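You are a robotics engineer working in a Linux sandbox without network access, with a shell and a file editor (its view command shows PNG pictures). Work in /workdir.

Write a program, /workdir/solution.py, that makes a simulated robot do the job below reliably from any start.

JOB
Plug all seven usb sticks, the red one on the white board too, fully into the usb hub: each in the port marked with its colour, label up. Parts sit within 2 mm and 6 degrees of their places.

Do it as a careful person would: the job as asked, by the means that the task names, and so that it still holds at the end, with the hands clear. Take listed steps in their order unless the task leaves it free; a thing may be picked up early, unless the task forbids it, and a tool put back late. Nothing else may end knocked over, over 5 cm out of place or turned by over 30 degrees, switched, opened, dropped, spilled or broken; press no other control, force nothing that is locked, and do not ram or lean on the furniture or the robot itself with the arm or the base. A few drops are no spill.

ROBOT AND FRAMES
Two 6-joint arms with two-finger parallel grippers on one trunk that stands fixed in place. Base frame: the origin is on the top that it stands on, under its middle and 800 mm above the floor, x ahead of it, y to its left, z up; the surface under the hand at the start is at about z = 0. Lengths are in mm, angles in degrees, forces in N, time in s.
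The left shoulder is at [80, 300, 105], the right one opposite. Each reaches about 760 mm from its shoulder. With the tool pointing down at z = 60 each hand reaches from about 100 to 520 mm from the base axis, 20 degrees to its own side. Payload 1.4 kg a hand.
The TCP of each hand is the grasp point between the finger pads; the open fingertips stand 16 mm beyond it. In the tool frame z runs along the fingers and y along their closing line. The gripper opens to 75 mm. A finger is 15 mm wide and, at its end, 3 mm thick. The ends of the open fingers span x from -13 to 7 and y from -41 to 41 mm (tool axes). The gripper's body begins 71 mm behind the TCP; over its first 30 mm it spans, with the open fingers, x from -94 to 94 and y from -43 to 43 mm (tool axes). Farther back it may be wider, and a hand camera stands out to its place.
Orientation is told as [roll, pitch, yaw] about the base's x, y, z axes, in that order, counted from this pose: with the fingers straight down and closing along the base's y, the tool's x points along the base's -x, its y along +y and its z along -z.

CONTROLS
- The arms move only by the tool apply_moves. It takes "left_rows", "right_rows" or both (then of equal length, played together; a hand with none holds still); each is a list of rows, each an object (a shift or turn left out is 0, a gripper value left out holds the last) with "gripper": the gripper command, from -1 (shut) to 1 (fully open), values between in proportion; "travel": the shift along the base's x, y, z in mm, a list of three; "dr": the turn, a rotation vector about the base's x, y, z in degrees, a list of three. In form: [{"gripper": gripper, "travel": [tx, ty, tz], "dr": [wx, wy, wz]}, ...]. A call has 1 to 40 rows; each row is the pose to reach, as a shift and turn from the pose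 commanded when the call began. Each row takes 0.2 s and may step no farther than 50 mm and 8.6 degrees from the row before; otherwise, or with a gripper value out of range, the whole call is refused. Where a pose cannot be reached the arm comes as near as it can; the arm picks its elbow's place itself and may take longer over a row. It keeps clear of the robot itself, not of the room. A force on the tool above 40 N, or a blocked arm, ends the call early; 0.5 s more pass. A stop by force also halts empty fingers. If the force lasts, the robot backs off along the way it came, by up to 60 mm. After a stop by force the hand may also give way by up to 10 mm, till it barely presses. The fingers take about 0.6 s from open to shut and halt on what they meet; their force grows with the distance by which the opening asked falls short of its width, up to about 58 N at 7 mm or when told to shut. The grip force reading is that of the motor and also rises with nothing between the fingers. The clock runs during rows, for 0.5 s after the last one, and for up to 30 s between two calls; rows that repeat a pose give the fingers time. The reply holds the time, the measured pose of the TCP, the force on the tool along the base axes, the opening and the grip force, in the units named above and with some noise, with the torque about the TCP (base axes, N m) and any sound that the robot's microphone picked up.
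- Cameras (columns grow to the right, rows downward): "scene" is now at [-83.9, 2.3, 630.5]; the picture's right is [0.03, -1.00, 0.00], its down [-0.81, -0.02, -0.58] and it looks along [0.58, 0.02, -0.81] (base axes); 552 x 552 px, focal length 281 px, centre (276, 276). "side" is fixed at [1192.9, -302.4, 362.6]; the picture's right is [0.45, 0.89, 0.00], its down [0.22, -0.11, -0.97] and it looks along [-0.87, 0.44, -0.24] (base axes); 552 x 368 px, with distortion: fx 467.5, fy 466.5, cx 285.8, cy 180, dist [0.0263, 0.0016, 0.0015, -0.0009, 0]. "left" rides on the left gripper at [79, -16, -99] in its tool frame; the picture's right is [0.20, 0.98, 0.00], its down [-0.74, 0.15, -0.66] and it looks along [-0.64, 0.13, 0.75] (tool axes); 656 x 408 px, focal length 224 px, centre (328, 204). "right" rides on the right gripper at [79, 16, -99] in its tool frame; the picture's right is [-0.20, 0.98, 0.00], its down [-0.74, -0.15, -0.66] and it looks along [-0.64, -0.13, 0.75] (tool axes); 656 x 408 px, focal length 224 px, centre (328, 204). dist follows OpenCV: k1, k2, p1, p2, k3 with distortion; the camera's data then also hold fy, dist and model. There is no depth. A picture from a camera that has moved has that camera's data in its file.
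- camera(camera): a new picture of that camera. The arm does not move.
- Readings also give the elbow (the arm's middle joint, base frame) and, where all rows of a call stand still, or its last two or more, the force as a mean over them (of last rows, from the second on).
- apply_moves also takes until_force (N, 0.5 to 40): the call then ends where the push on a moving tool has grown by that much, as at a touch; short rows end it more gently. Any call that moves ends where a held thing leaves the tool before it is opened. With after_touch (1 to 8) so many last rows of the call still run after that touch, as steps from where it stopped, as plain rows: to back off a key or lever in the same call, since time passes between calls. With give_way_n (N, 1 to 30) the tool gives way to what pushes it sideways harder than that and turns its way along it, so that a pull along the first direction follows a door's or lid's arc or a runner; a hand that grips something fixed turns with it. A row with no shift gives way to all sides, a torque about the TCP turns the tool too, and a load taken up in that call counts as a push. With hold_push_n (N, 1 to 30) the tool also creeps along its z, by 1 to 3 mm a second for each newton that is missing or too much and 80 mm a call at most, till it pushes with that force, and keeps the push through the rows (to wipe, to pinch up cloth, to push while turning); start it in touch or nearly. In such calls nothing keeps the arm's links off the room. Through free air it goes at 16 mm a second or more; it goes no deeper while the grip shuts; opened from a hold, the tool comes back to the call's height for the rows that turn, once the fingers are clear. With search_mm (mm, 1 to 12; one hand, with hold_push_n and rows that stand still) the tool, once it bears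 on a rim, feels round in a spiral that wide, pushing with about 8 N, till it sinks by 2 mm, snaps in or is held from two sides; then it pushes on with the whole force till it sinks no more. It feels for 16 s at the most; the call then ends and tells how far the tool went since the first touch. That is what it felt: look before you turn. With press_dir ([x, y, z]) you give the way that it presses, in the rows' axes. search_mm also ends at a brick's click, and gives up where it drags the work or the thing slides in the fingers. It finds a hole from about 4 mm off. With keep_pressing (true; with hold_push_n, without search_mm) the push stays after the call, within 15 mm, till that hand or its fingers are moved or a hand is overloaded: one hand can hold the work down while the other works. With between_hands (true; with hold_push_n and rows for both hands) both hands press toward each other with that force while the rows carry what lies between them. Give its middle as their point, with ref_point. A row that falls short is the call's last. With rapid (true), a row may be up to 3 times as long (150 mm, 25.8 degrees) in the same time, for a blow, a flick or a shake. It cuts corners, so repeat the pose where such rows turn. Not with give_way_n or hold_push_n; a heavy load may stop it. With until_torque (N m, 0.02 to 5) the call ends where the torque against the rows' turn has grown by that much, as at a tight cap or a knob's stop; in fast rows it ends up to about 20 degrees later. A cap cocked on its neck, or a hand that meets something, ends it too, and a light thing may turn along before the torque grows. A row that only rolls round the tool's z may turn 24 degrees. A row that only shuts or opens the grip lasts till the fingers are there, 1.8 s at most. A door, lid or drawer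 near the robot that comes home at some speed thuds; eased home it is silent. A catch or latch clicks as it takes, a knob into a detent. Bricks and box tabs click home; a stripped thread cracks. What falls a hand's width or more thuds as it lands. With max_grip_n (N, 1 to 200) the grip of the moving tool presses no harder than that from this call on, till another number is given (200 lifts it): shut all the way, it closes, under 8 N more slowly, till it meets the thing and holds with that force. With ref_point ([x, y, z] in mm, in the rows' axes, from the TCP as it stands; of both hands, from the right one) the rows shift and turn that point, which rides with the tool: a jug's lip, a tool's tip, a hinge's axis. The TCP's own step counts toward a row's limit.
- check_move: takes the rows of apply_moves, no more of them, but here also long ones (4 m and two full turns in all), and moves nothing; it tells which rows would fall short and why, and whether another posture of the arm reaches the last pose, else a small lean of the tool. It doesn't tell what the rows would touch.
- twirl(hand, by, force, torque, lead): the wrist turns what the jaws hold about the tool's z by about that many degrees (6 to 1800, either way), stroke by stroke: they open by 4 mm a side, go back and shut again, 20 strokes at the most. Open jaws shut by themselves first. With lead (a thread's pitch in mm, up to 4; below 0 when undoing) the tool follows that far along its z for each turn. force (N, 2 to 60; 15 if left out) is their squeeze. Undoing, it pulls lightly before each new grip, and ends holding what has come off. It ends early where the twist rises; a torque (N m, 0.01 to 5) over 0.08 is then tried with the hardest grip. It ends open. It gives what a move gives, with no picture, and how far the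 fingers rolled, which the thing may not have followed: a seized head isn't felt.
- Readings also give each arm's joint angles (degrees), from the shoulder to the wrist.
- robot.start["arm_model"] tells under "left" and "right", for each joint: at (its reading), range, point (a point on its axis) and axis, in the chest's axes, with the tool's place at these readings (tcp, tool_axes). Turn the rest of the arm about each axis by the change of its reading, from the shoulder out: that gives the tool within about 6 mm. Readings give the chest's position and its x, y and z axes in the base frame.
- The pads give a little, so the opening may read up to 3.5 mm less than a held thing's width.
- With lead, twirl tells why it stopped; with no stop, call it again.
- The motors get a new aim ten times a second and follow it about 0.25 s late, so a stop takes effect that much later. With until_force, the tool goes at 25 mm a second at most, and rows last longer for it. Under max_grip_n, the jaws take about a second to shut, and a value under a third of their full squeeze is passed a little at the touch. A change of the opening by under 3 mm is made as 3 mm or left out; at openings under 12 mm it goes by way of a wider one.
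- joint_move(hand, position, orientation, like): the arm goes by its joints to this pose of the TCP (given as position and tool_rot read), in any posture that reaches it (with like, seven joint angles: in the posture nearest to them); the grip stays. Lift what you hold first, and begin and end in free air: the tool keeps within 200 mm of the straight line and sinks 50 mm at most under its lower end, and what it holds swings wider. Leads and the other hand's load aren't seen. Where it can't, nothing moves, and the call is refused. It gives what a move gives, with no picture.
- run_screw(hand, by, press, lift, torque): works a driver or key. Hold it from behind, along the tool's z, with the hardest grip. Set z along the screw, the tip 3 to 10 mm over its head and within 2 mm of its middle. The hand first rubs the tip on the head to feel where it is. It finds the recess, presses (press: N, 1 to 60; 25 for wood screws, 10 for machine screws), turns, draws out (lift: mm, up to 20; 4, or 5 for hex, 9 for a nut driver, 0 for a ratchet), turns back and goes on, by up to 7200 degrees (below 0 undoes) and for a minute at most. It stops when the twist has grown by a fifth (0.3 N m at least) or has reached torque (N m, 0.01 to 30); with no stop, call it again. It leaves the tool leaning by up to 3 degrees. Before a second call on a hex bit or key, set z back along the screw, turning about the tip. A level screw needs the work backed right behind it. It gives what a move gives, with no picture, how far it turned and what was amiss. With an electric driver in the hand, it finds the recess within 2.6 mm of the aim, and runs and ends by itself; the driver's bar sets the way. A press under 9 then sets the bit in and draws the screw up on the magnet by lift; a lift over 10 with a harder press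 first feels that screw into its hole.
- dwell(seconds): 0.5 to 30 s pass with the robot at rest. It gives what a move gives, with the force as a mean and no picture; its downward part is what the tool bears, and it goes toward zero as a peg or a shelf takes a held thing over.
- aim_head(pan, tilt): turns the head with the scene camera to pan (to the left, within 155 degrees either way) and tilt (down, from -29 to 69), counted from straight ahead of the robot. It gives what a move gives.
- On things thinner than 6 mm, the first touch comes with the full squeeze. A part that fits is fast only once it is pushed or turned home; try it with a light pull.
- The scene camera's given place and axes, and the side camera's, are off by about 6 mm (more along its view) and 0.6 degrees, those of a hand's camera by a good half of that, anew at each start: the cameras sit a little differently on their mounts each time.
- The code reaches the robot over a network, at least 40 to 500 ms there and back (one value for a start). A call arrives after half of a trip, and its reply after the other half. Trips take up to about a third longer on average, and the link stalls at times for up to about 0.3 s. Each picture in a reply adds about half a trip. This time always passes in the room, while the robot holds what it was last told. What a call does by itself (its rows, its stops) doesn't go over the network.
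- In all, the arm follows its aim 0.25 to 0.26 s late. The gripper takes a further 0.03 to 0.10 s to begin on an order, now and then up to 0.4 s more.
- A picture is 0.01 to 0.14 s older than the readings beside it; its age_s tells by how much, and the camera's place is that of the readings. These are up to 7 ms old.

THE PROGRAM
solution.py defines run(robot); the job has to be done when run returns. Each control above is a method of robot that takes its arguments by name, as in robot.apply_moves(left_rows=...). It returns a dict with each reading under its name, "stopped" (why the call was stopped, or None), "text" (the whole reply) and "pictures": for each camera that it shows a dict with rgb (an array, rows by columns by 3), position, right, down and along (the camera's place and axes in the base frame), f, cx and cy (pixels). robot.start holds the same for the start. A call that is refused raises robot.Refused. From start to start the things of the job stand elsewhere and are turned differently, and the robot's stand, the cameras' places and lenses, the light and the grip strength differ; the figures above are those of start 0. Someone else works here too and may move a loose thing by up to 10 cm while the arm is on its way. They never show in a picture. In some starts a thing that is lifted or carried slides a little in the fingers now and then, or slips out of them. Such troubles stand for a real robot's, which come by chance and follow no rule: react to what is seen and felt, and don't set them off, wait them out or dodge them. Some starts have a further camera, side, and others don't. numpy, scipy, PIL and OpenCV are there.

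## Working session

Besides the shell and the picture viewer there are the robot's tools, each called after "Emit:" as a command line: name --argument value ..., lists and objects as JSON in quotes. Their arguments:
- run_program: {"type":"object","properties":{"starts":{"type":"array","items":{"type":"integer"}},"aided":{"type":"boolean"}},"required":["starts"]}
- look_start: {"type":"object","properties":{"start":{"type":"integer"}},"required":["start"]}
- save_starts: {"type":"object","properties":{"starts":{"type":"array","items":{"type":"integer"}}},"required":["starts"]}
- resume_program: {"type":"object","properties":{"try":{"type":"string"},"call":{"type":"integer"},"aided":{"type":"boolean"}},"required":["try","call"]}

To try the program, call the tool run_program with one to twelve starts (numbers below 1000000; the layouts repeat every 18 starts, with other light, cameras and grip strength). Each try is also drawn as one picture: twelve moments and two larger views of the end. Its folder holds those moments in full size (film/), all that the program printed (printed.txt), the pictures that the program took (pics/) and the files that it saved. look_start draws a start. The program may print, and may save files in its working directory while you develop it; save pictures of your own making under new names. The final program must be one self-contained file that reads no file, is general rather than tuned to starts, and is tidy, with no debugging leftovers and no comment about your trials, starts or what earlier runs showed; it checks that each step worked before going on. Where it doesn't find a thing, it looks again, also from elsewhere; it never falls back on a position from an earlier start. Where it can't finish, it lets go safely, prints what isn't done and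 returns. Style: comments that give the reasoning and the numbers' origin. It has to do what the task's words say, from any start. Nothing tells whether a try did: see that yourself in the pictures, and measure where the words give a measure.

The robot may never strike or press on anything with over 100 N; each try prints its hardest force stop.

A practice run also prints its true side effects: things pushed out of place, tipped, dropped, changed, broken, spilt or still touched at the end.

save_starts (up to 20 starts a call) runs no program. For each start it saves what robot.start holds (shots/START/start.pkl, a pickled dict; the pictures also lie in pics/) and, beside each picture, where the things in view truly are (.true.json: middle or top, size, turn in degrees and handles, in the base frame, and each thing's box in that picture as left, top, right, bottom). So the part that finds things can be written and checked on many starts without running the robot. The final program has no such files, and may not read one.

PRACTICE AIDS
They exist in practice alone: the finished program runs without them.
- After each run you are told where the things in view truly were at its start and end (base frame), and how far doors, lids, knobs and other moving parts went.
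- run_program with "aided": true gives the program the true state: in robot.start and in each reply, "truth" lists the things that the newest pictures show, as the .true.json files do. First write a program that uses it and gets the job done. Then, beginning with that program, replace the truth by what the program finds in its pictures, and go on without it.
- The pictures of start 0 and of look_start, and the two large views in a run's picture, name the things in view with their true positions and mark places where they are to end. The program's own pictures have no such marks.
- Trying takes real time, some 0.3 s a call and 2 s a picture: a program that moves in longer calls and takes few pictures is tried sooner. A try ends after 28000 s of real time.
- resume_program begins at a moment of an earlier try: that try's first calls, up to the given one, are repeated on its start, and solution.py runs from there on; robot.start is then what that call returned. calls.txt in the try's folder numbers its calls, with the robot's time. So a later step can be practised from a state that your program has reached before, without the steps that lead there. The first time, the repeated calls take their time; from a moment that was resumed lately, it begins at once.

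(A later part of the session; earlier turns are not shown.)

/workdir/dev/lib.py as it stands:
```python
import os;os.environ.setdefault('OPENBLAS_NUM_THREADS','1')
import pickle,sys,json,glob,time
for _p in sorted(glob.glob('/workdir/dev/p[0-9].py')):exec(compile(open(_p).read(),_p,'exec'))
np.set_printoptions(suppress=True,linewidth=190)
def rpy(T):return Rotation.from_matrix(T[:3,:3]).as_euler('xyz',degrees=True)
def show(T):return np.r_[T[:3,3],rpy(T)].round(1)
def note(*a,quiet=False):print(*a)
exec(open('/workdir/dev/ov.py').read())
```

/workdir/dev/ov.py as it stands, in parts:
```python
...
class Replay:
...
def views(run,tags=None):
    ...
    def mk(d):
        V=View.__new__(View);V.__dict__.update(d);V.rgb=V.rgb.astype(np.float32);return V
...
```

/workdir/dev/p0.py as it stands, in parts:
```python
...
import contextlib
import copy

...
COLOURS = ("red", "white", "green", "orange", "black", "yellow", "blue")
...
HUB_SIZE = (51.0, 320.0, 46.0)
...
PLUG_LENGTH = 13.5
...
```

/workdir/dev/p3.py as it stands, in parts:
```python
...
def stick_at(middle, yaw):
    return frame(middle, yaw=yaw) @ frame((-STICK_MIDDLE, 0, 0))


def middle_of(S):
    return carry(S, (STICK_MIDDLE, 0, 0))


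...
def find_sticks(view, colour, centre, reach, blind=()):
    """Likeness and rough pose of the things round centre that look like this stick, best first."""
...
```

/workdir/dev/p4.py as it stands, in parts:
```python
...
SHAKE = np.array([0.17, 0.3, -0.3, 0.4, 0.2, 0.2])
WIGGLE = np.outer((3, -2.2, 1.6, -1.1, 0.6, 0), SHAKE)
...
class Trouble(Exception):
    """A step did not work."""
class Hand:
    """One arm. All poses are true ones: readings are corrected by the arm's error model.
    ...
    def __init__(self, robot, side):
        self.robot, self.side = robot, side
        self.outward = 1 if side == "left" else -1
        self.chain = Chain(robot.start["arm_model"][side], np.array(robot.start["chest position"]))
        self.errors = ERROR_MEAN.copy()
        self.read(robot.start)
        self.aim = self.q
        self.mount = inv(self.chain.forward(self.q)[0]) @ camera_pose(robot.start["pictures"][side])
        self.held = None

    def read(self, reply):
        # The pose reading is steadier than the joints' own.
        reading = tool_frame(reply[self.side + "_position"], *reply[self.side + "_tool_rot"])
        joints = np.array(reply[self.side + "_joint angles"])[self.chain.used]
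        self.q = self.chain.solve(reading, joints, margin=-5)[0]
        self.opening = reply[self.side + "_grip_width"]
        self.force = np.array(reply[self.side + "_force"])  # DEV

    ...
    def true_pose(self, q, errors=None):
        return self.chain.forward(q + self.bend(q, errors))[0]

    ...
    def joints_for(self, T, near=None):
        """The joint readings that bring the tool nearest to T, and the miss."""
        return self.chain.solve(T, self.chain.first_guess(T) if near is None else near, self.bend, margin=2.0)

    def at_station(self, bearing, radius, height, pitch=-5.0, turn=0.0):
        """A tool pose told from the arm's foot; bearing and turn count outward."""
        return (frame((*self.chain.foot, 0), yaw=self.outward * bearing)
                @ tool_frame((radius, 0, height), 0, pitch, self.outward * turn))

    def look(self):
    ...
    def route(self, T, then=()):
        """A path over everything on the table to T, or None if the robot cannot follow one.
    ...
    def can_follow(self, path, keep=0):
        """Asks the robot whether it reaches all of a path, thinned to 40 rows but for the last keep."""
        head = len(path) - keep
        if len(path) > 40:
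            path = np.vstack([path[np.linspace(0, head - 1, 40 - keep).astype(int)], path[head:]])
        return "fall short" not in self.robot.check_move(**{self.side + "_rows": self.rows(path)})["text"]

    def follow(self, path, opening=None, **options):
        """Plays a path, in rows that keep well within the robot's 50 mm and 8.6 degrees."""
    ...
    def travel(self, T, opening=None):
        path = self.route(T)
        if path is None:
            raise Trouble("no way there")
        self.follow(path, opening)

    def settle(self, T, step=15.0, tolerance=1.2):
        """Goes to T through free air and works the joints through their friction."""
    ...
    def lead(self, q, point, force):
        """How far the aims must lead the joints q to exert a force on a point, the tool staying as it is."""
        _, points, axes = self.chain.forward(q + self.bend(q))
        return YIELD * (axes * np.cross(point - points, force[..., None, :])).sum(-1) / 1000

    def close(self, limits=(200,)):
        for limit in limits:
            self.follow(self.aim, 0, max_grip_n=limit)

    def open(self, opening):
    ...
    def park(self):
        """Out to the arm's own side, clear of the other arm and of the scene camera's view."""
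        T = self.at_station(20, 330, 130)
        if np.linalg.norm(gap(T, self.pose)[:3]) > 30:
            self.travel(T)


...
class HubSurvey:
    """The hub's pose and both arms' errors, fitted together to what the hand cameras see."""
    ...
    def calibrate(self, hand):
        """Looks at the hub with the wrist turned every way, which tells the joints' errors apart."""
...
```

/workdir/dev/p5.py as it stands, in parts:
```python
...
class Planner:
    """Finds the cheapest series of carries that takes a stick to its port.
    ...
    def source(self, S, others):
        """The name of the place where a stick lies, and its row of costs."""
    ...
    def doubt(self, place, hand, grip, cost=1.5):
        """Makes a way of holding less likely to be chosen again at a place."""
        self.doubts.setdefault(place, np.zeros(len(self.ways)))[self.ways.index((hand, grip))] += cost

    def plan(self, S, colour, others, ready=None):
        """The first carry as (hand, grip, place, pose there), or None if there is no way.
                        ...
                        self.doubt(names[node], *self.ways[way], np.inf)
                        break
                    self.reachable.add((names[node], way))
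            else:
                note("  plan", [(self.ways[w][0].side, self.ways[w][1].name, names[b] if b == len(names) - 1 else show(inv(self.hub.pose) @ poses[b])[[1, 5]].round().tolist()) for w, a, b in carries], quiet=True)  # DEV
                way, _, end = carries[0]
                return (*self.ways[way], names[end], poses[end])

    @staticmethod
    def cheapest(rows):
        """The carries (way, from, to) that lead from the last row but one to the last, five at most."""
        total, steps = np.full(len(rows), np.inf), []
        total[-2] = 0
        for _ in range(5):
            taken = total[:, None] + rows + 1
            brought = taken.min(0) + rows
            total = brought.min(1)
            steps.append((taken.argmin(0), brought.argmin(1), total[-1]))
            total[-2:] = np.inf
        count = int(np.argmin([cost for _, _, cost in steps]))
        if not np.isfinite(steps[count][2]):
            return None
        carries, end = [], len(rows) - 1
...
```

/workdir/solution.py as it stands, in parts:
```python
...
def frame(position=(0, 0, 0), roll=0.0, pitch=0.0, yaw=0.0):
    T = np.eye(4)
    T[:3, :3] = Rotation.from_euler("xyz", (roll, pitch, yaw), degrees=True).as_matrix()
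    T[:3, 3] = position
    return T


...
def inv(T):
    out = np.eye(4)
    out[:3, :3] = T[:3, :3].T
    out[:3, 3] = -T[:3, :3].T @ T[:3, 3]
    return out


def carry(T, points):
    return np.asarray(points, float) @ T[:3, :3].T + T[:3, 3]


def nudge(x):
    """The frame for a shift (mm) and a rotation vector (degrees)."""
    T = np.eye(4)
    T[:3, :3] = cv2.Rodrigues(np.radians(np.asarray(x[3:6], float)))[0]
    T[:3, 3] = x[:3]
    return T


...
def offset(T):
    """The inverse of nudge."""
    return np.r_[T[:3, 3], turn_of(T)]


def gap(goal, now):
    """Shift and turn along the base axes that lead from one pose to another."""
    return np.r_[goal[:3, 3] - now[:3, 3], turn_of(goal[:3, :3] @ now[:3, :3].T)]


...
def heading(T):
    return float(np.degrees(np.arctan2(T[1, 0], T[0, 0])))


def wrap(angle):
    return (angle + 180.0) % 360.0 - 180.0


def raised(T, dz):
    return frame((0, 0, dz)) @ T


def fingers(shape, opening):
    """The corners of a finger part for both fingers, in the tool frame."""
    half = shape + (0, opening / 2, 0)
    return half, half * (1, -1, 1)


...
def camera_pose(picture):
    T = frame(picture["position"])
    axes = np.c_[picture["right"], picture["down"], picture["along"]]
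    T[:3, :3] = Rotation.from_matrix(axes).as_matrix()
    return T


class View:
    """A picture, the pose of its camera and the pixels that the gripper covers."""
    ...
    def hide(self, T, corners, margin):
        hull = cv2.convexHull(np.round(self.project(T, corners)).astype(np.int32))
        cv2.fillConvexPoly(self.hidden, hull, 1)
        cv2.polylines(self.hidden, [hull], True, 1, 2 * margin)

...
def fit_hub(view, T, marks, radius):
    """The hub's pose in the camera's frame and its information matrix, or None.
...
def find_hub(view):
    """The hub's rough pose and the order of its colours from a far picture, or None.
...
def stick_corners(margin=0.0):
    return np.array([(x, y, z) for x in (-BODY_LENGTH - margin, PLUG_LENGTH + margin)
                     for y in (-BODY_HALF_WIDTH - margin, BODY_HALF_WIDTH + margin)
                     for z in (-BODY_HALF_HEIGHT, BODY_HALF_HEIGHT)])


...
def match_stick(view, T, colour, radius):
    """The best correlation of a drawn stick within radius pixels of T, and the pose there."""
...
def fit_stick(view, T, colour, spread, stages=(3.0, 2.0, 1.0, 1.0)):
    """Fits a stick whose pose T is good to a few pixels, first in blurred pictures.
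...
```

```bash
cd /workdir && mkdir -p dev/old/exp && mv dev/e[0-9].py dev/ecal.py dev/old/exp/ && cat > dev/p6.py <<'E'


# ---------------------------------------------------------------------------- the job

# Where a hand looks out over its half of the table: bearing, radius and turn as in Hand.at_station.
LOOKOUTS = ((10, 400, 10), (0, 260, -100), (-20, 300, 10), (-40, 260, -90), (-60, 300, 10))
SEATED = PLUG_LENGTH - 1.4  # the pictures give a seated plug's depth 0.4 mm short, give or take 0.4


class Lost(Trouble):
    """A stick is not where it was thought to be."""


def back(T, distance):
    """A tool pose, drawn back along the fingers."""
    return T @ frame((0, 0, -distance))


def lying(S):
    return stick_at(middle_of(S), heading(S))


class Job:
    def __init__(self, robot):
        self.robot = robot
        self.hands = [Hand(robot, side) for side in ("left", "right")]
        self.sticks, self.leads, self.views, self.plugged = {}, {}, [], []

    def scene(self):
        picture = self.robot.camera(camera="scene")["pictures"]["scene"]
        return View(picture, camera_pose(picture))

    def other(self, hand):
        return self.hands[hand is self.hands[0]]

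    def others(self, colour):
        return [S for name, S in self.sticks.items() if name != colour]

    def measure_hub(self):
        found = find_hub(self.scene())
        for pan, tilt in ((0, 55), (20, 50), (-20, 50), (0, 68)):
            if found is None:
                for hand in self.hands:
                    hand.park()
                self.robot.aim_head(pan=pan, tilt=tilt)
                found = find_hub(self.scene())
        if found is None:
            raise Trouble("the hub was not found")
        self.hub = HubSurvey(self.hands, *found)
        for hand in self.hands:
            if not (self.hub.calibrate(hand) or self.hub.calibrate(hand)):
                raise Trouble(f"the {hand.side} hand's camera does not make out the hub")
        self.planner = Planner(self.hub)

    # ------------------------------------------------------------------------ finding sticks

    def survey(self, shift=0):
        """Pictures of the whole table; shift moves the lookouts, for a new angle."""
        for hand in self.hands:
            hand.park()
        self.views, self.leads = [self.scene()], {}
        for hand in self.hands:
            for bearing, radius, turn in LOOKOUTS:
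                with contextlib.suppress(Trouble):
                    # Nearly shut fingers hide least.
                    hand.travel(hand.at_station(bearing + shift, radius + shift, 135, -5, turn), 20)
                    self.views.append(hand.look())
            hand.park()
        for view in self.views: keep("survey", view)  # DEV

    def blind(self):
        return [self.hub.corners, *(carry(self.sticks[colour], stick_corners(2)) for colour in self.plugged)]

    def leads_for(self, colour):
        """The places where the survey shows something like this stick, likeliest first."""
        if colour not in self.leads:
            found = []
            for view in self.views:
                camera = view.pose[:3, 3]
                for x, y in itertools.product((130, 370, 610), (-330, -90, 150, 390)):
                    # The white board, 13 mm thick, lies far out on the left.
                    centre = np.array([x, y, 17 if x > 500 and y > 0 else 4])
                    # Beyond 5.5 mm a pixel a stick is only a speck.
                    if np.sum((camera - centre) ** 2) / (view.f * camera[2]) < 5.5:
                        found += find_sticks(view, colour, centre, 125, self.blind())
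            groups = []
            for score, S in sorted(found, key=lambda entry: -entry[0]):
                group = next((g for g in groups if np.linalg.norm(middle_of(g[1]) - middle_of(S)) < 35), None)
                if group is None:
                    groups.append(group := [0.0, S])
                group[0] += max(0.0, score - 0.4) ** 2
            groups.sort(key=lambda g: -g[0])
            self.leads[colour] = [S for weight, S in groups[:4] if weight > 0.15 * groups[0][0]]
            note("leads", colour, [(round(w, 2), *middle_of(S)[:2].round().tolist(), round(heading(S))) for w, S in groups[:3]], quiet=True)  # DEV
        return self.leads[colour]

    def search(self, colour, shift):
        """The next place to look for a stick; where none is left, the table is surveyed anew."""
        if not self.leads_for(colour):
            self.survey(shift)
        if not self.leads_for(colour):
            raise Lost("it is nowhere to be seen")
        return self.leads[colour].pop(0)

    def spot(self, hand, colour):
        """Finds a stick from 70 mm above where it should be; it may have been moved by 100 mm."""
        view, S = hand.look(), self.sticks[colour]
        on_hub = S[2, 3] > 35
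        found = find_sticks(view, colour, middle_of(S), 30 if on_hub else 125, () if on_hub else self.blind())
        keep("spot", view, colour=colour, S=S, found=found)  # DEV
        note("  spot", colour, [(round(score, 2), *(middle_of(T) - middle_of(S))[:2].round().tolist(), round(wrap(heading(T) - heading(S)))) for score, T in found], quiet=True)  # DEV
        if found and found[0][0] > 0.6:
            fit = fit_stick(view, inv(view.pose) @ found[0][1], colour, (8, 8, 4, 1, 1, 6))
            if fit is not None:
                return lying(view.pose @ fit[0])
        raise Lost("it is not where it seemed to be")

    def inspect(self, hand, colour):
        """The exact pose of the stick that lies just below the fingertips."""
        view, S = hand.look(), self.sticks[colour]
        guesses = [inv(view.pose) @ stick_at(middle_of(S), heading(S) + turn) for turn in (-4, 0, 4)]
        score, T = max((match_stick(view, T, colour, 9) for T in guesses), key=lambda match: match[0])
        fit = fit_stick(view, T, colour, (5, 5, 3, 0.7, 0.7, 4)) if score > 0.33 else None
        keep("inspect", view, colour=colour, S=S, fit=fit)  # DEV
        note("  inspect", colour, round(score, 2), fit and (round(fit[2], 2), offset(inv(S) @ view.pose @ fit[0]).round(1)), quiet=True)  # DEV
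        if fit is None:
            raise Trouble("it is no longer under the hand")
        return lying(view.pose @ fit[0])

    def see_by_hub(self, hand, colour, S, play):
        """A stick near the pose S, and the hub, from one picture, so that the arm's errors cancel.

        play (mm) says how far the stick may be from S; it may be pitched by twice as many degrees.
        """
        view = hand.look()
        prior = inv(view.pose) @ S
        pivot = frame((-30, 0, 0))
        guesses = [prior @ pivot @ frame(pitch=pitch) @ inv(pivot) for pitch in (0, -2 * play, 2 * play)]
        matches = [match_stick(view, T, colour, 2 * play, 0.6) for T in guesses]
        score, T = max(matches, key=lambda match: match[0] + 0.03 * (match is matches[0]))
        fit = fit_stick(view, T, colour, np.array([1, 0.5, 0.5, 1, 2, 1]) * play, prior)
        keep("both", view, colour=colour, S=S, fit=fit, held=hand.held, play=play)  # DEV
        if fit is None:
            raise Trouble("the stick is not to be seen")
        view.hide(fit[0], stick_corners(1), 2)
        for name in self.plugged:
            view.hide(inv(view.pose) @ self.sticks[name], stick_corners(1), 2)
        seen = fit_hub(view, inv(view.pose) @ self.hub.pose, self.hub.marks, 16)
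        hub = self.hub.pose if seen is None else view.pose @ seen[0]
        note("  both", colour, round(score, 2), round(fit[2], 2), "slip", offset(inv(prior) @ fit[0]).round(1), "hub", seen and round(seen[2], 1), offset(inv(self.hub.pose @ self.hub.port(colour)) @ hub @ self.hub.port(colour)).round(1), "tip", offset(inv(hub @ self.hub.port(colour)) @ view.pose @ fit[0] @ frame((PLUG_LENGTH, 0, 0))).round(1), quiet=True)  # DEV
        return view.pose @ fit[0], hub

    def see_load(self, hand, colour, grip, play):
        """Checks that the stick is still held and measures how. Returns the hub's pose."""
        if not grip.widths[0] < hand.opening < grip.widths[1]:
            raise Trouble("the stick has slipped")
        S, hub = self.see_by_hub(hand, colour, hand.pose @ hand.held, play)
        hand.held = inv(hand.pose) @ S
        return hub

    # ------------------------------------------------------------------------ handling sticks

    def approach(self, colour):
        """Brings a hand over a stick, set for its next carry, and returns that carry."""
        ready = None
        for _ in range(5):
            carry_ = self.planner.plan(self.sticks[colour], colour, self.others(colour), ready)
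            if carry_ is None:
                raise Lost("there is no way to take it to its port")
            hand, grip = carry_[:2]
            over = back(self.sticks[colour] @ grip.pose, 70)
            if (hand, grip) == ready and np.abs(gap(over, hand.pose)).max() < 20:
                return carry_
            self.other(hand).park()
            hand.travel(over, grip.opening)
            self.sticks[colour], ready = self.spot(hand, colour), (hand, grip)
        raise Trouble("it does not stay in one place")

    def grasp(self, hand, grip, S, press):
        """Goes down to a stick, press mm beyond touching what it lies on, and shuts gently on it."""
        path = hand.line(raised(S @ grip.pose, -press), 8)
        hand.follow(np.vstack([path[:-1], path[-1] + WIGGLE]))
        # The fingers centre and straighten the stick; the other errors of the hold remain.
        error = offset(inv(S @ grip.pose) @ hand.pose)
        hand.close((5, 15, 200))
        note("  grasp", error.round(1), hand.opening, hand.force, quiet=True)  # DEV
        if not grip.widths[0] < hand.opening < grip.widths[1]:
            raise Trouble(f"the fingers shut to {hand.opening} mm")
        hand.held = inv(grip.pose @ nudge(error * (1, 0, 1, 0, 1, 0)))

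    def pick_up(self, hand, colour, grip):
        for _ in range(3):
            S = self.sticks[colour]
            hand.settle(back(S @ grip.pose, 24))
            self.sticks[colour] = self.inspect(hand, colour)
            if np.abs(gap(self.sticks[colour], S)).max() < 5:
                break
        self.grasp(hand, grip, self.sticks[colour], 0 if grip.roll else 1.5)
        hand.follow(hand.line(raised(hand.pose, 15), 6))

    def put_down(self, hand, colour, grip, place):
        hand.travel(raised(place @ inv(hand.held), 20))
        hand.settle(raised(place @ inv(hand.held), 12))
        seen = self.see_load(hand, colour, grip, 4) @ inv(self.hub.pose) @ place
        self.set_down(hand, grip, seen if place[2, 3] > 35 else place)
        self.sticks[colour] = place

    def set_down(self, hand, grip, S):
        path = hand.line(raised(S @ inv(hand.held), -1.5), 5)
        hand.follow(np.vstack([path[:-1], path[-1] + WIGGLE]))
        note("  set", gap(S @ inv(hand.held), hand.pose).round(1), hand.force, quiet=True)  # DEV
        self.let_go(hand, grip)

    def let_go(self, hand, grip):
        hand.open(grip.release)
        hand.follow(hand.line(back(hand.true_pose(hand.aim), 24), 6))

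    def press(self, hand, port, steps):
        """Leads the held plug's tip through steps of (depth, y, z, push in N, shake) at a port."""
        steps = np.array(steps, float)
        tips = np.array([port @ frame(step[:3]) for step in steps])
        q = hand.joints_for(tips @ inv(hand.held @ frame((PLUG_LENGTH, 0, 0))), hand.q)[0]
        hand.follow(q + hand.lead(q, port[:3, 3], steps[:, 3:4] * port[:3, 0]) + steps[:, 4:] * SHAKE)

    def see_plug(self, hand, colour, grip, play=2):
        """The port's pose, and where the held plug's tip is in it."""
        port = self.see_load(hand, colour, grip, play) @ self.hub.port(colour)
        return port, carry(inv(port) @ hand.pose @ hand.held, (PLUG_LENGTH, 0, 0))

    def enter(self, hand, colour, grip):
        """Works the plug into the mouth of its port, and returns the port's pose.

        The mouth takes the plug from about 1 mm off, and friction keeps the arm from being so
        exact. So the tip is rubbed to and fro over the mouth under a push of 2 N.
        """
        def before(port, distance):
            return port @ frame((-PLUG_LENGTH - distance, 0, 0)) @ inv(hand.held)

        port = self.hub.pose @ self.hub.port(colour)
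        hand.travel(raised(before(port, 10), 40))
        self.see_load(hand, colour, grip, 4)
        hand.follow(hand.line(before(port, 10), 12))
        for attempt in range(4):
            hand.settle(before(port, 6))
            port, _ = self.see_plug(hand, colour, grip)
            hand.settle(before(port, 3), tolerance=2)
            touch = [(depth, 0, 0, push, (-1) ** k)
                     for k, (depth, push) in enumerate(((-2, 0), (-1, 0), (0, 0), (1, 0), (2, 0.7), (2, 1.5), (2, 2)))]
            k = np.arange(31 + 15 * attempt)
            across = (5 + attempt / 2) * np.minimum(1, (k + 4) / 16) * np.sin(k * np.pi / 3)
            upward = (3.5 + attempt / 2) * np.sin(2 * np.pi * k / k[-1])
            rub = [(2, y, z, 2 + attempt / 2, 0.7 * (-1) ** i) for i, (y, z) in enumerate(zip(across, upward))]
            self.press(hand, port, touch + rub + [(3, 0, 0, 3, shake) for shake in (1, -1, 0)])
            felt = carry(inv(port) @ hand.pose @ hand.held, (PLUG_LENGTH, 0, 0))  # DEV
            seen, tip = self.see_plug(hand, colour, grip)
            note("  swept", colour, felt.round(1), tip.round(1), hand.force, quiet=attempt == 0)  # DEV
            if tip[0] > 2.2 and np.abs(tip[1:]).max() < 2.5:
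                # Plug and port are now in line, so the plug's place is the best measure of the port's.
                return port @ frame(carry(inv(port) @ hand.pose @ hand.held, (PLUG_LENGTH, 0, 0)) * (0, 1, 1))
            self.press(hand, port, [(depth, 0, 0, 0, (-1) ** depth) for depth in range(1, -6, -1)])
        raise Trouble("the plug does not find the port")

    def push_home(self, hand, colour, grip, port):
        """Pushes till the picture shows the plug seated; about 0.7 of the push asked arrives."""
        last, depth = 3, 0
        for push in (24, 30, 36):
            ramp = np.linspace(last, push, 10)
            self.press(hand, port, [(PLUG_LENGTH, 0, 0, force, (-1) ** k) for k, force in enumerate(np.r_[ramp, [push] * 4])])
            last, depth = push, self.see_plug(hand, colour, grip)[1][0]
            note("  pushed", colour, push, round(depth, 1), hand.force, quiet=push == 24)  # DEV
            if depth > SEATED:
                break
        self.press(hand, port, [(max(depth, 4), 0, 0, force, (-1) ** k * (force > 0))
                                for k, force in enumerate(np.linspace(last, 0, 12))])
        self.let_go(hand, grip)
        self.sticks[colour] = self.hub.pose @ self.hub.port(colour)
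        self.plugged.append(colour)

    def depth_of(self, hand, colour):
        """How deep a stick that has been let go sits in its port."""
        S, hub = self.see_by_hub(hand, colour, self.sticks[colour], 3)
        return carry(inv(hub @ self.hub.port(colour)) @ S, (PLUG_LENGTH, 0, 0))[0]

    def recover(self, hand, colour, grip):
        """After trouble: a stick that is still held goes back where it was taken from."""
        if hand.held is not None and hand.opening > 5:
            hand.follow(hand.line(frame(-15 * (hand.pose @ hand.held)[:3, 0]) @ hand.pose, 5))
            hand.travel(raised(self.sticks[colour] @ inv(hand.held), 12))
            self.set_down(hand, grip, self.sticks[colour])
            return
        if hand.held is not None:
            # It fell out on the way, so most likely it lies below the hand.
            self.sticks[colour], self.leads[colour] = stick_at((*hand.pose[:2, 3], 4), heading(hand.pose @ hand.held)), []
        self.let_go(hand, grip)

    def carry_on(self, colour):
        """One carry of a stick toward its port."""
        hand, grip, place, pose = self.approach(colour)
        start = self.planner.source(self.sticks[colour], [])[0]
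        note(colour, hand.side, grip.name, "to", place, quiet=True)  # DEV
        try:
            self.pick_up(hand, colour, grip)
            if place != colour:
                return self.put_down(hand, colour, grip, pose)
            self.push_home(hand, colour, grip, self.enter(hand, colour, grip))
            depth = self.depth_of(hand, colour)
            note(colour, "in", round(depth, 1), hand.side, grip.name)  # DEV
        except Trouble as trouble:
            note("!!", colour, hand.side, grip.name, place, trouble)  # DEV
            self.planner.doubt(start if hand.held is None else place, hand, grip, 0.6)
            self.recover(hand, colour, grip)

    def plug(self, colour):
        for attempt in range(16):
            try:
                if colour not in self.sticks:
                    self.sticks[colour] = self.search(colour, 7 * (attempt % 3 - 1))
                self.carry_on(colour)
            except Lost as trouble:
                note("!! lost", colour, trouble)  # DEV
                self.sticks.pop(colour, None)
            except Trouble as trouble:
                note("!! trouble", colour, trouble)  # DEV
            if colour in self.plugged:
                return

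    def run(self):
        self.measure_hub()
        self.survey()
        for colour in COLOURS:
            if self.leads_for(colour):
                self.sticks[colour] = self.leads[colour].pop(0)

        def under_ports(colour):
            x, y, _ = carry(inv(self.hub.pose), middle_of(self.sticks.get(colour, frame((1000, 0, 0)))))
            return -120 < x < 0 and abs(y) < HUB_SIZE[1] / 2 + 40

        # Sticks that lie in front of the hub go first, before plugged ones stand out over them.
        for colour in sorted(self.hub.order, key=under_ports, reverse=True):
            self.plug(colour)


def run(robot):
    robot = Recorder(robot)  # DEV
    job = Job(robot)
    try:
        job.run()
    except Trouble as trouble:
        print("Stopped:", trouble)
    except BaseException:  # DEV
        robot.save(); raise  # DEV
    for hand in job.hands:
        with contextlib.suppress(Trouble):
            hand.park()
    missing = [colour for colour in COLOURS if colour not in job.plugged]
    print("Not plugged in: " + ", ".join(missing) if missing else "All seven sticks are plugged in.")
    robot.save()  # DEV
E
cat > dev/rec.py <<'E'


# dev only
import pickle, time
np.set_printoptions(suppress=True, linewidth=190)
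REC = None
class Recorder:
    def __init__(self, robot):
        global REC
        REC = self
        self._r = robot; self.start = robot.start; self.Refused = robot.Refused; self.log = [('start', {}, robot.start)]
        self.kept = []; self.lines = []; self.shots = 0; self.calls = 0; self.t = 0; self.truth = None; self.t0 = time.time()
    def __getattr__(self, name):
        f = getattr(self._r, name)
        def call(**k):
            o = f(**k); self.calls += name != 'check_move'; self.t = o.get('t', self.t)
            if name == 'camera': self.shots += 1; self.truth = o.get('truth')
            self.log.append((name, k, {**{a: b for a, b in o.items() if a != 'pictures'}, 'call': self.calls,
                                       'pictures': {c: {a: b for a, b in p.items() if a != 'rgb'} for c, p in o.get('pictures', {}).items()}}))
            return o
        return call
    def save(self):
        print('real', round(time.time() - self.t0), 'cpu', round(time.process_time()), 'calls', self.calls, 'pics', self.shots)
        pickle.dump(self.log, open('log.pkl', 'wb')); pickle.dump(self.kept, open('kept.pkl', 'wb')); open('notes.txt', 'w').write('\n'.join(self.lines) + '\n')
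def note(*a, quiet=False):
    line = ' '.join(map(str, a)).replace('np.float64', '').replace('array', '')
    REC.lines.append('%4d %5.0f ' % (REC.calls, REC.t) + line)
    if not quiet: print(REC.calls, line)
def keep(tag, view, **data):
    REC.kept.append(dict(data, tag=tag, call=view.call, truth=view.truth, pose=view.pose, f=view.f, centre=view.centre, hidden=cv2.imencode('.png', view.hidden)[1]))
_init = View.__init__
def _view(self, *a):
    _init(self, *a); self.call, self.truth = REC.calls, REC.truth
View.__init__ = _view
def rpy(T): return Rotation.from_matrix(T[:3, :3]).as_euler('xyz', degrees=True)
def show(T): return np.r_[T[:3, 3], rpy(T)].round(2)
E
cat > dev/mk.sh <<'E'
#!/bin/sh
# dev build: mk.sh [extra.py]
cd /workdir; cat dev/p[0-9].py dev/rec.py $1 > solution.py; python3 -c "import solution"
E
sed -i 's/^import copy$/import copy\nimport itertools/' dev/p0.py
sed -i 's/^def note(\*a,quiet=False):print(\*a)/def note(*a,quiet=False):print(*a)\ndef keep(*a,**k):pass/' dev/lib.py
python3 - <<'E'
s=open('/workdir/dev/p5.py').read()
s=s.replace("""    @staticmethod
    def in_reach(hand, grip, S, ported):
        \"\"\"Whether the robot gets there, with some play to all sides.\"\"\"
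        back = -PLUG_LENGTH - 8 if ported else 0
        tools = S @ np.array([frame((back + x, y, 0)) for x, y in ((-4, 0), (0, 5), (0, -5), (4 - back, 0))]) @ grip.pose
        return hand.route(tools[0], hand.joints_for(tools)[0]) is not None
""","""    def in_reach(self, hand, grip, S, ported):
        \"\"\"Whether the robot gets there, with some play to all sides, and can push at a port.\"\"\"
        start = -PLUG_LENGTH - 8 if ported else 0
        tools = S @ np.array([frame((x, y, 0)) for x, y in ((start - 4, 0), (start, 5), (start, -5), (4, 0))]) @ grip.pose
        path = hand.joints_for(tools)[0]
        if ported:
            path = np.vstack([path, path[-1] + hand.lead(path[-1], S[:3, 3], 30 * S[:3, 0])])
        # The other arm may be what is in the way.
        return any(hand.route(tools[0], path) is not None for other in self.hub.hands if other is hand or other.park()
                   ) if hand is self.hub.hands[0] else any(hand.route(tools[0], path) is not None for other in self.hub.hands[::-1] if other is hand or other.park())
""")
s=s.replace("""        return any(hand.route(tools[0], path) is not None for other in self.hub.hands if other is hand or other.park()
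                   ) if hand is self.hub.hands[0] else any(hand.route(tools[0], path) is not None for other in self.hub.hands[::-1] if other is hand or other.park())
""","""        return (hand.route(tools[0], path) is not None
                or hand.partner.park() and hand.route(tools[0], path) is not None)
""")
open('/workdir/dev/p5.py','w').write(s)
s=open('/workdir/dev/p4.py').read()
s=s.replace("""        \"\"\"Out to the arm's own side, clear of the other arm and of the scene camera's view.\"\"\"
        T = self.at_station(20, 330, 130)
        if np.linalg.norm(gap(T, self.pose)[:3]) > 30:
            self.travel(T)
""","""        \"\"\"Goes out to the arm's own side, clear of the other arm; tells whether it had to move.\"\"\"
        T = self.at_station(20, 330, 130)
        away = np.linalg.norm(gap(T, self.pose)[:3]) > 30
        if away:
            self.travel(T)
        return away
""").replace("        self.held = None\n\n    def read","        self.held = self.partner = None\n\n    def read")
open('/workdir/dev/p4.py','w').write(s)
s=open('/workdir/dev/p6.py').read()
s=s.replace("""    def other(self, hand):
        return self.hands[hand is self.hands[0]]

""","").replace("self.other(hand).park()","hand.partner.park()").replace("""        self.sticks, self.leads, self.views""","""        self.hands[0].partner, self.hands[1].partner = self.hands[::-1]
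        self.sticks, self.leads, self.views""")
open('/workdir/dev/p6.py','w').write(s)
E
dev/mk.sh && wc -l solution.py
```

```text
1596 solution.py
```

Emit:
run_program --starts '[0]' --aided true

```text
start 0: the program crashed; ended at 1776 s after 1235 calls; force stops 1, the hardest at 40 N; side effects: none; picture: runs/017_start0/film.png
truly, at the start (base frame, mm): usb stick middle [679.0, 355.0, 17.0], turned -89.0 degrees; usb stick middle [152.0, -21.0, 4.0], turned 114.0 degrees; usb stick middle [270.0, -193.0, 4.0], turned -62.0 degrees; usb stick middle [402.0, -118.0, 4.0], turned -106.0 degrees; usb stick middle [378.0, 230.0, 4.0], turned -72.0 degrees; usb stick middle [476.0, -218.0, 4.0], turned -71.0 degrees; usb stick middle [169.0, -187.0, 4.0], turned 125.0 degrees; crimp pin middle [404.0, 294.0, 3.0], turned -59.0 degrees; bench scale middle [425.0, -400.0, 9.0], turned -90.0 degrees; camera target plate middle [533.0, 275.0, 14.0], turned -91.0 degrees; bench scale tare button middle [339.0, -455.0, 19.0], slid to -0.0 (shut 0.0, open 2.0); copier power key middle [590.0, -366.0, 46.0], slid to -0.0 (shut 0.0, open 2.0); dowel pin middle [416.0, 91.0, 29.0], turned -90.0 degrees; dowel pin middle [364.0, 91.0, 29.0], turned -90.0 degrees; red test lead middle [395.0, 494.0, 3.0]; pin stand middle [390.0, 65.0, 9.0], turned -90.0 degrees
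truly, at the end (base frame, mm): usb stick middle [679.0, 355.0, 17.0], turned -89.0 degrees; usb stick middle [221.0, -34.0, 4.0], turned 123.0 degrees; usb stick middle [285.0, -8.0, 50.0], turned 58.0 degrees; usb stick middle [242.0, 130.0, 23.0], turned 180.0 degrees; usb stick middle [378.0, 230.0, 4.0], turned -72.0 degrees; usb stick middle [476.0, -218.0, 4.0], turned -71.0 degrees; usb stick middle [169.0, -187.0, 4.0], turned 125.0 degrees; bench scale tare button middle [339.0, -455.0, 19.0], slid to -0.0 (shut 0.0, open 2.0); bench scale middle [425.0, -400.0, 9.0], turned -90.0 degrees; crimp pin middle [404.0, 294.0, 3.0], turned -59.0 degrees; steel parts dish middle [390.0, -590.0, 21.0], turned -90.0 degrees; red test lead middle [395.0, 494.0, 3.0]; dowel pin middle [364.0, 91.0, 29.0], turned -90.0 degrees; copier copy key middle [590.0, -410.0, 46.0], slid to -0.0 (shut 0.0, open 2.0); copier check key middle [590.0, -450.0, 46.0], slid to -0.0 (shut 0.0, open 2.0); camera target plate middle [533.0, 275.0, 14.0], turned -91.0 degrees
truly, parts that move: bench scale tare button slides from 0 (shut) to 2 (open) mm: -0 at the start, -0 to -0 on the way, -0 at the end; copier power key slides from 0 (shut) to 2 (open) mm: -0 at the start, -0 to -0 on the way, -0 at the end; copier erase key slides from 0 (shut) to 2 (open) mm: -0 at the start, -0 to -0 on the way, -0 at the end; copier copy key slides from 0 (shut) to 2 (open) mm: -0 at the start, -0 to -0 on the way, -0 at the end; copier check key slides from 0 (shut) to 2 (open) mm: -0 at the start, -0 to -0 on the way, -0 at the end; pendant reverse key slides from 0 (shut) to 2 (open) mm: -0 at the start, -0 to -0 on the way, -0 at the end; pendant power key slides from 0 (shut) to 2 (open)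 mm: -0 at the start, -0 to -0 on the way, -0 at the end; pendant stop key slides from 0 (shut) to 2 (open) mm: -0 at the start, -0 to -0 on the way, -0 at the end
 way there
530 !! trouble green no way there
530 !! trouble green no way there
553 !! orange right (0, -8, 0) orange stopped in row 14 (right hand): the arm was blocked; the commanded pose is now the measured one
555 !! trouble orange stopped in row 11 (right hand): the force on the tool passed its limit at 40 N (the readings are from after the stop); the commanded pose is now the measured one
558 !! lost orange it is not where it seemed to be
561 !! lost orange it is not where it seemed to be
564 !! lost orange it is not where it seemed to be
593 !! lost orange it is not where it seemed to be
596 !! lost orange it is not where it seemed to be
627 !! lost orange it is not where it seemed to be
629 !! lost orange it is not where it seemed to be
632 !! lost orange it is not where it seemed to be
638    !! left ['left hand out of reach, approached as far as the arm can: row 11 (row 11: joint 4 at its end (1 is at the shoulder); short by 4.0 mm and 3.0 degrees)']
real 2396 cpu 315 calls 638 pics 212
Traceback (most recent call last):
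  File "solution.py", line 1550, in run
    job.run()
    ~~~~~~~^^
  File "solution.py", line 1543, in run
    self.plug(colour)
    ~~~~~~~~~^^^^^^^^
  File "solution.py", line 1520, in plug
    self.sticks[colour] = self.search(colour, 7 * (attempt % 3 - 1))
                          ~~~~~~~~~~~^^^^^^^^^^^^^^^^^^^^^^^^^^^^^^^
  File "solution.py", line 1303, in search
    self.survey(shift)
    ~~~~~~~~~~~^^^^^^^
  File "solution.py", line 1269, in survey
    hand.travel(hand.at_station(bearing + shift, radius + shift, 135, -5, turn), 20)
    ~~~~~~~~~~~^^^^^^^^^^^^^^^^^^^^^^^^^^^^^^^^^^^^^^^^^^^^^^^^^^^^^^^^^^^^^^^^^^^^^
  File "solution.py", line 869, in travel
    self.follow(path, opening)
    ~~~~~~~~~~~^^^^^^^^^^^^^^^
  File "solution.py", line 856, in follow
    reply = self.robot.apply_moves(**{self.side + "_rows": rows[:count]}, **options)
  File "solution.py", line 1576, in call
    o = f(**k); self.calls += name != 'check_move'; self.t = o.get('t', self.t)
Refused: row 1 steps farther than a row can; nothing moved
```

```bash
cd /workdir
head -150 runs/017_start0/notes.txt | cut -c1-230
```

```text
   3     5    hub left [3.82, 3.82]
   5    14    hub left [2.88]
   7    19    hub left [3.16]
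   9    24    hub left [3.85]
  11    29    hub left [3.69]
  13    33    hub left [3.82]
  15    37    hub left [2.87]
  15    37 cal left 7 [ 0.4 -0.3 -0.9 -1.3  1.5  1.4 -0.9 -4.2  5.7 -0.6  0.2  0.2  0.1  0.2  0.6] [264.5 130.3  -0.1] 19
  18    47    hub right [3.36, 3.36]
  20    54    hub right [3.16]
  22    60    hub right [1.77]
  24    64    hub right [3.73]
  26    69    hub right [2.25]
  28    73    hub right [2.25]
  30    77    hub right [3.76]
  30    77 cal right 7 [-0.8  0.2 -2.   0.   0.2 -0.5 -1.4  0.3 -0.5 -0.3  0.1  0.1  0.1  0.4  0.8] [263.8 127.6  -0.4] 51
  58   156 leads red [(0.21, 679.0, 351.0, 90), (0.01, 359.0, 390.0, 105), (0.0, 392.0, -164.0, -105)]
  58   156 leads white [(0.73, 155.0, -21.0, -66), (0.2, 660.0, -172.0, 90), (0.16, 22.0, -215.0, 84)]
  58   156 leads green [(1.2, 271.0, -197.0, 120), (0.07, 694.0, 159.0, 96), (0.02, 591.0, 39.0, -90)]
  58   156 leads orange [(1.5, 404.0, -119.0, 75), (0.21, 466.0, -224.0, 105), (0.01, 385.0, -168.0, -99)]
  58   156 leads black [(1.08, 382.0, 234.0, 105), (0.37, 272.0, -199.0, 120), (0.16, 667.0, 139.0, -84)]
  58   156 leads yellow [(1.05, 478.0, -220.0, 111), (0.19, 404.0, -119.0, 75), (0.0, 385.0, -168.0, -99)]
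  58   156 leads blue [(0.84, 170.0, -187.0, -54), (0.01, 607.0, 22.0, -81), (0.01, 134.0, -158.0, 144)]
  58   156   plan [('left', (0, -8, 0), 'white')]
  60   191   spot white [(0.72, 0.0, -4.0, 0)]
  60   191   plan [('left', (0, -8, 0), 'white')]
  60   191 white left (0, -8, 0) to white
  62   195   inspect white 0.7 ((0.54), ([-2.6,  0. ,  3.1,  0.1,  0.7,  0.1]))
  66   203   grasp [ 0.5  0.2  1.6 -0.1  0.3  0.1] 18.3 [ 0.5  0.7 -0.2]
  69   210   both white 0.15 0.66 slip [-1.9 -0.9  0.2 -2.9  3.4  0.9] hub 2.2 [ 0.9  0.9  0.1  0.2 -0.1 -0.1] tip [-11.   -2.8  40.3  -3.5   3.5   1. ]
  72   215   both white 0.23 0.61 slip [-0.3 -0.   0.2 -0.1 -0.  -0. ] hub 0.9 [ 0.1  0.1  0.1  0.2 -0.  -0. ] tip [-6.5 -0.8  0.5 -0.2  0.1 -0.1]
  76   227   both white 0.27 0.7 slip [ 0.6  0.1 -0.2 -1.2 -2.4 -0.6] hub 1.2 [ 1.4  0.1  0.4  0.2 -0.2 -0.1] tip [-4.2 -0.2 -2.5 -1.  -0.8 -0.7]
  76   227   swept white [-3.4 -0.1 -2.5] [-4.2 -0.2 -2.5] [-5.1  0.7 -3.4]
  80   234   both white 0.26 0.62 slip [-0.1 -0.2 -0.1 -0.1  2.3  0.4] hub 1.1 [ 0.6  0.3  0.3  0.2 -0.   0. ] tip [-6.5 -0.7 -0.3  0.1  2.6  0.1]
  84   250   both white 0.26 0.69 slip [-0.5 -0.1  0.4 -0.4 -1.1 -0.1] hub 0.9 [ 1.2  0.4  0.5  0.2 -0.2  0.1] tip [-4.5  0.7 -1.6 -0.3  0.6 -0.3]
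  84   250   swept white [-3.5  1.  -2.1] [-4.5  0.7 -1.6] [-2.7  0.2 -0.8]
  87   255   both white 0.22 0.63 slip [ 0.   0.  -0.1  0.4  1.3  0.1] hub 1.1 [0.8 0.7 0.3 0.2 0.  0. ] tip [-5.  -0.5  0.   0.5  1.   0. ]
  91   273   both white 0.27 0.67 slip [-0.8 -0.1  0.5  0.4 -0.1  0.1] hub 1.2 [ 1.6  0.6  0.5  0.1 -0.2  0.2] tip [-5.4  1.2 -1.6  0.4  1.7 -0.2]
  91   273   swept white [-3.7  1.2 -1.9] [-5.4  1.2 -1.6] [-5.2  0.6 -1.2]
  94   278   both white 0.21 0.62 slip [-0.1  0.1  0.1  0.6  0.4  0.1] hub 1.2 [ 0.2 -0.   0.1  0.2 -0.  -0.2] tip [-5.9  0.8  0.3  0.5  0.3  0.1]
 101   304   both white 0.26 0.63 slip [ 0.8  0.   0.2 -0.5 -1.6 -0.1] hub 1.3 [ 1.5  0.4  0.4  0.2 -0.2  0.1] tip [ 0.2 -1.3  2.2 -1.1 -0.7 -0.2]
 101   304   swept white [ 0.8 -0.9  1.8] [ 0.2 -1.3  2.2] [-3.6  0.2  3.5]
 102   308 !! white left (0, -8, 0) white the plug does not find the port
 105   319   set [ -9.3   3.2 -16.6   3.1   0.8   0.2] [-1.6  4.   8.1]
 107   322   plan [('left', (0, -18, 0), 'white')]
 109   325   spot white [(0.79, 10.0, -2.0, 6)]
 109   325   plan [('left', (0, -18, 0), 'white')]
 109   325 white left (0, -18, 0) to white
 112   330   inspect white 0.62 ((0.58), ([-0.5, -1.5,  1. ,  0. ,  0.1,  0.6]))
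 116   338   grasp [ 0.1 -0.2  0.4  0.1 -0.   0.3] 18.3 [-0.5 -0.5 -0.7]
 119   345   both white 0.26 0.82 slip [-5.6 -0.7  2.2 -0.8 -6.1  1.4] hub 2.2 [ 0.1  0.5  0.1  0.3 -0.1 -0.1] tip [-16.8   0.   44.1  -1.3  -5.7   1.2]
 122   349   both white 0.26 0.69 slip [ 0.1  0.2  0.3  0.  -2.  -0.2] hub 1.3 [-0.1  0.5  0.1  0.2 -0.   0.1] tip [-6.8 -0.   0.  -0.3 -1.7 -0.2]
 128   366   both white 0.26 0.7 slip [-0.3 -0.   0.2 -0.6  0.3  0.2] hub 1.4 [ 1.7  0.4  0.8  0.2 -0.3  0. ] tip [-6.8  0.7 -2.5 -0.7  2.   0.2]
 128   366   swept white [-4.6  0.6 -2.1] [-6.8  0.7 -2.5] [-5.   1.3 -1.6]
 131   370   both white 0.25 0.69 slip [-0.2 -0.2  0.1 -0.2 -1.1 -1. ] hub 1.5 [ 0.5  0.6  0.5  0.3 -0.1  0.1] tip [-7.  -1.2  0.3 -0.7 -1.3 -1.2]
 137   389   both white 0.27 0.7 slip [-0.4 -0.1  0.2 -0.   1.3  0.6] hub 1.3 [ 2.4  0.6  0.5  0.1 -0.4  0.2] tip [-7.2  3.9 -3.7  0.7  3.4  0.6]
 137   389   swept white [-4.8  3.8 -3.6] [-7.2  3.9 -3.7] [-5.5 -0.5 -1.7]
 142   398   both white 0.24 0.7 slip [-0.3 -0.1  0.2 -0.4 -0.5 -0.5] hub 1.3 [ 1.   0.2  0.5  0.2 -0.2  0.1] tip [-7.7  1.8 -0.6  0.1 -0.3 -0.3]
 148   420   both white 0.29 0.74 slip [-0.8  0.5  0.4  1.1  2.1  1.7] hub 1.2 [ 2.6  0.3  1.   0.1 -0.5  0.2] tip [-8.2 -1.2 -6.4  0.8  4.3  1.1]
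 148   420   swept white [-5.7 -2.  -5.9] [-8.2 -1.2 -6.4] [-7.8 -0.4 -1.8]
 153   428   both white 0.25 0.7 slip [-0.2 -0.6  0.1  0.5 -0.1 -1.2] hub 1.6 [ 1.6  0.6  0.7  0.2 -0.4  0.2] tip [-8.8 -2.3 -0.6  0.3  0.4 -1.6]
 156   434 !! white left (0, -18, 0) white the hand does not get to its place
 159   444   set [-53.6   3.5  -9.3  10.3   6.7  -1.6] [-0.5  0.4  0. ]
 161   446   plan [('left', (0, -8, 0), 'white')]
 163   449   spot white [(0.73, 58.0, -10.0, -3)]
 163   449   plan [('left', (0, -8, 0), 'white')]
 163   449 white left (0, -8, 0) to white
 166   458 !! white left (0, -8, 0) white the hand does not get to its place
 168   460   plan [('left', (0, 6, 0), 'white')]
 170   464   spot white []
 170   464 !! lost white it is not where it seemed to be
 170   464    blocked 7 left (0, -8, 0)
 171   470   plan [('right', (-90, -36, 0), [-114.0, -150.0]), ('left', (0, -8, 0), 'white')]
 174   477   spot white [(0.62, 58.0, -27.0, -180), (0.61, 6.0, 33.0, 0)]
 174   477   plan [('right', (90, -42, 0), [-151.0, -120.0]), ('left', (0, -8, 0), 'white')]
 177   485   spot white [(0.64, 10.0, -4.0, -177)]
 177   485   plan [('right', (-90, -42, 0), [-114.0, -150.0]), ('left', (0, -8, 0), 'white')]
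 180   494   spot white [(0.61, 17.0, -11.0, -176)]
 180   494   plan [('right', (90, -42, 0), [-151.0, -120.0]), ('left', (0, -8, 0), 'white')]
 183   502   spot white [(0.62, 15.0, -7.0, -178), (0.55, -29.0, 44.0, -178)]
 183   502 !! lost white there is no way to take it to its port
 184   506    blocked ((1.0), (-14.0), (6.0)) right (180, 6, 0)
 185   510    blocked ((1.0), (-14.0), (6.0)) right (0, -8, 0)
 186   515    blocked ((1.0), (-14.0), (6.0)) left (180, -18, 0)
 187   518    blocked ((1.0), (-14.0), (6.0)) right (0, -18, 0)
 187   518    blocked ((1.0), (-14.0), (6.0)) left (180, -28, 0)
 188   522    blocked ((1.0), (-14.0), (6.0)) right (0, -28, 0)
 189   525    blocked ((1.0), (-14.0), (6.0)) right (0, 6, 0)
 189   525    blocked ((1.0), (-14.0), (6.0)) left (180, -36, 0)
 190   528    blocked ((1.0), (-14.0), (6.0)) right (0, 18, 0)
 190   528    blocked ((1.0), (-14.0), (6.0)) left (180, -42, 0)
 191   532    blocked ((1.0), (-14.0), (6.0)) right (-90, -8, 0)
 192   534    blocked ((1.0), (-14.0), (6.0)) right (-90, 6, 0)
 193   538    blocked ((1.0), (-14.0), (6.0)) right (-90, 18, 0)
 194   540    blocked ((1.0), (-14.0), (6.0)) right (90, -8, 0)
 195   543    blocked ((1.0), (-14.0), (6.0)) right (90, -18, 0)
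 196   546    blocked ((1.0), (-14.0), (6.0)) right (90, -28, 0)
 197   549    blocked ((1.0), (-14.0), (6.0)) right (90, -36, 0)
 198   552    blocked ((1.0), (-14.0), (6.0)) right (90, 6, 0)
 199   555    blocked ((1.0), (-14.0), (6.0)) right (90, 18, 0)
 199   555 !! lost white there is no way to take it to its port
 199   555   plan [('left', (0, 6, 0), 'white')]
 202   564   spot white [(0.4, -22.0, 4.0, -180)]
 202   564 !! lost white it is not where it seemed to be
 228   631 leads white [(0.74, 222.0, -41.0, -60), (0.15, 676.0, -159.0, -90), (0.13, 335.0, -333.0, -174)]
 228   631   plan [('left', (0, -8, 0), 'white')]
 230   648   spot white []
 230   648 !! lost white it is not where it seemed to be
 230   648   plan [('right', (90, -42, 0), [-151.0, -120.0]), ('left', (0, -8, 0), 'white')]
 233   660   spot white [(0.61, 23.0, -18.0, -180), (0.57, -21.0, 35.0, -180)]
 233   660   plan [('right', (-90, -42, 0), [-114.0, -150.0]), ('left', (0, -8, 0), 'white')]
 236   668   spot white [(0.61, 18.0, -1.0, 4), (0.54, -26.0, 49.0, 4), (0.19, 120.0, -126.0, 58)]
 236   668   plan [('right', (-90, -42, 0), [-114.0, -150.0]), ('left', (0, -8, 0), 'white')]
 236   668 white right (-90, -42, 0) to 19
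 240   675   inspect white 0.03 None
 240   675 !! white right (-90, -42, 0) 19 it is no longer under the hand
 242   677   plan [('right', (-90, -42, 0), [-114.0, -150.0]), ('left', (0, -8, 0), 'white')]
 245   685   spot white [(0.61, 18.0, -5.0, 4), (0.55, -27.0, 46.0, 4)]
 245   685   plan [('right', (-90, -42, 0), [-114.0, -150.0]), ('left', (0, -8, 0), 'white')]
 245   685 white right (-90, -42, 0) to 19
 247   688   inspect white 0.04 None
 247   688 !! white right (-90, -42, 0) 19 it is no longer under the hand
 249   690   plan [('right', (-90, -42, 0), [-114.0, -150.0]), ('left', (0, -8, 0), 'white')]
 252   698   spot white [(0.63, 9.0, -2.0, 4)]
 252   698   plan [('right', (-90, -42, 0), [-114.0, -150.0]), ('left', (0, -8, 0), 'white')]
 252   698 white right (-90, -42, 0) to 19
 254   701   inspect white 0.04 None
 254   701 !! white right (-90, -42, 0) 19 it is no longer under the hand
 256   704   plan [('right', (-90, -42, 0), [-114.0, -150.0]), ('left', (0, -8, 0), 'white')]
 259   711   spot white [(0.46, -15.0, 28.0, -91), (0.38, 8.0, 1.0, 5)]
 259   711 !! lost white it is not where it seemed to be
 259   711 !! lost white there is no way to take it to its port
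 260   716    blocked ((1.0), (-2.0), (-9.0)) left (0, -8, 0)
 260   716    blocked white left (0, -28, 0)
 260   716    blocked ((1.0), (-2.0), (-9.0)) left (0, 6, 0)
 260   716    blocked ((1.0), (-2.0), (-9.0)) left (0, -18, 0)
 260   716    blocked white left (0, -36, 0)
 260   716    blocked white left (0, -42, 0)
 261   721    blocked ((1.0), (-2.0), (-9.0)) right (180, -8, 0)
 262   724    blocked ((1.0), (-2.0), (-9.0)) right (180, -18, 0)
 263   727    blocked ((1.0), (-2.0), (-9.0)) right (180, -28, 0)
 264   730    blocked ((1.0), (-2.0), (-9.0)) right (0, 6, 0)
 264   730    blocked ((1.0), (-2.0), (-9.0)) left (0, -28, 0)
 265   733    blocked ((1.0), (-2.0), (-9.0)) right (180, 6, 0)
 266   736    blocked ((1.0), (-2.0), (-9.0)) right (180, -36, 0)
 266   736    blocked ((1.0), (-2.0), (-9.0)) left (0, -36, 0)
 267   740    blocked ((1.0), (-2.0), (-9.0)) right (180, -42, 0)
 268   742    blocked ((1.0), (-2.0), (-9.0)) right (0, 18, 0)
 268   742    blocked ((1.0), (-2.0), (-9.0)) left (0, -42, 0)
 268   742    blocked ((1.0), (-2.0), (-9.0)) left (0, 18, 0)
```

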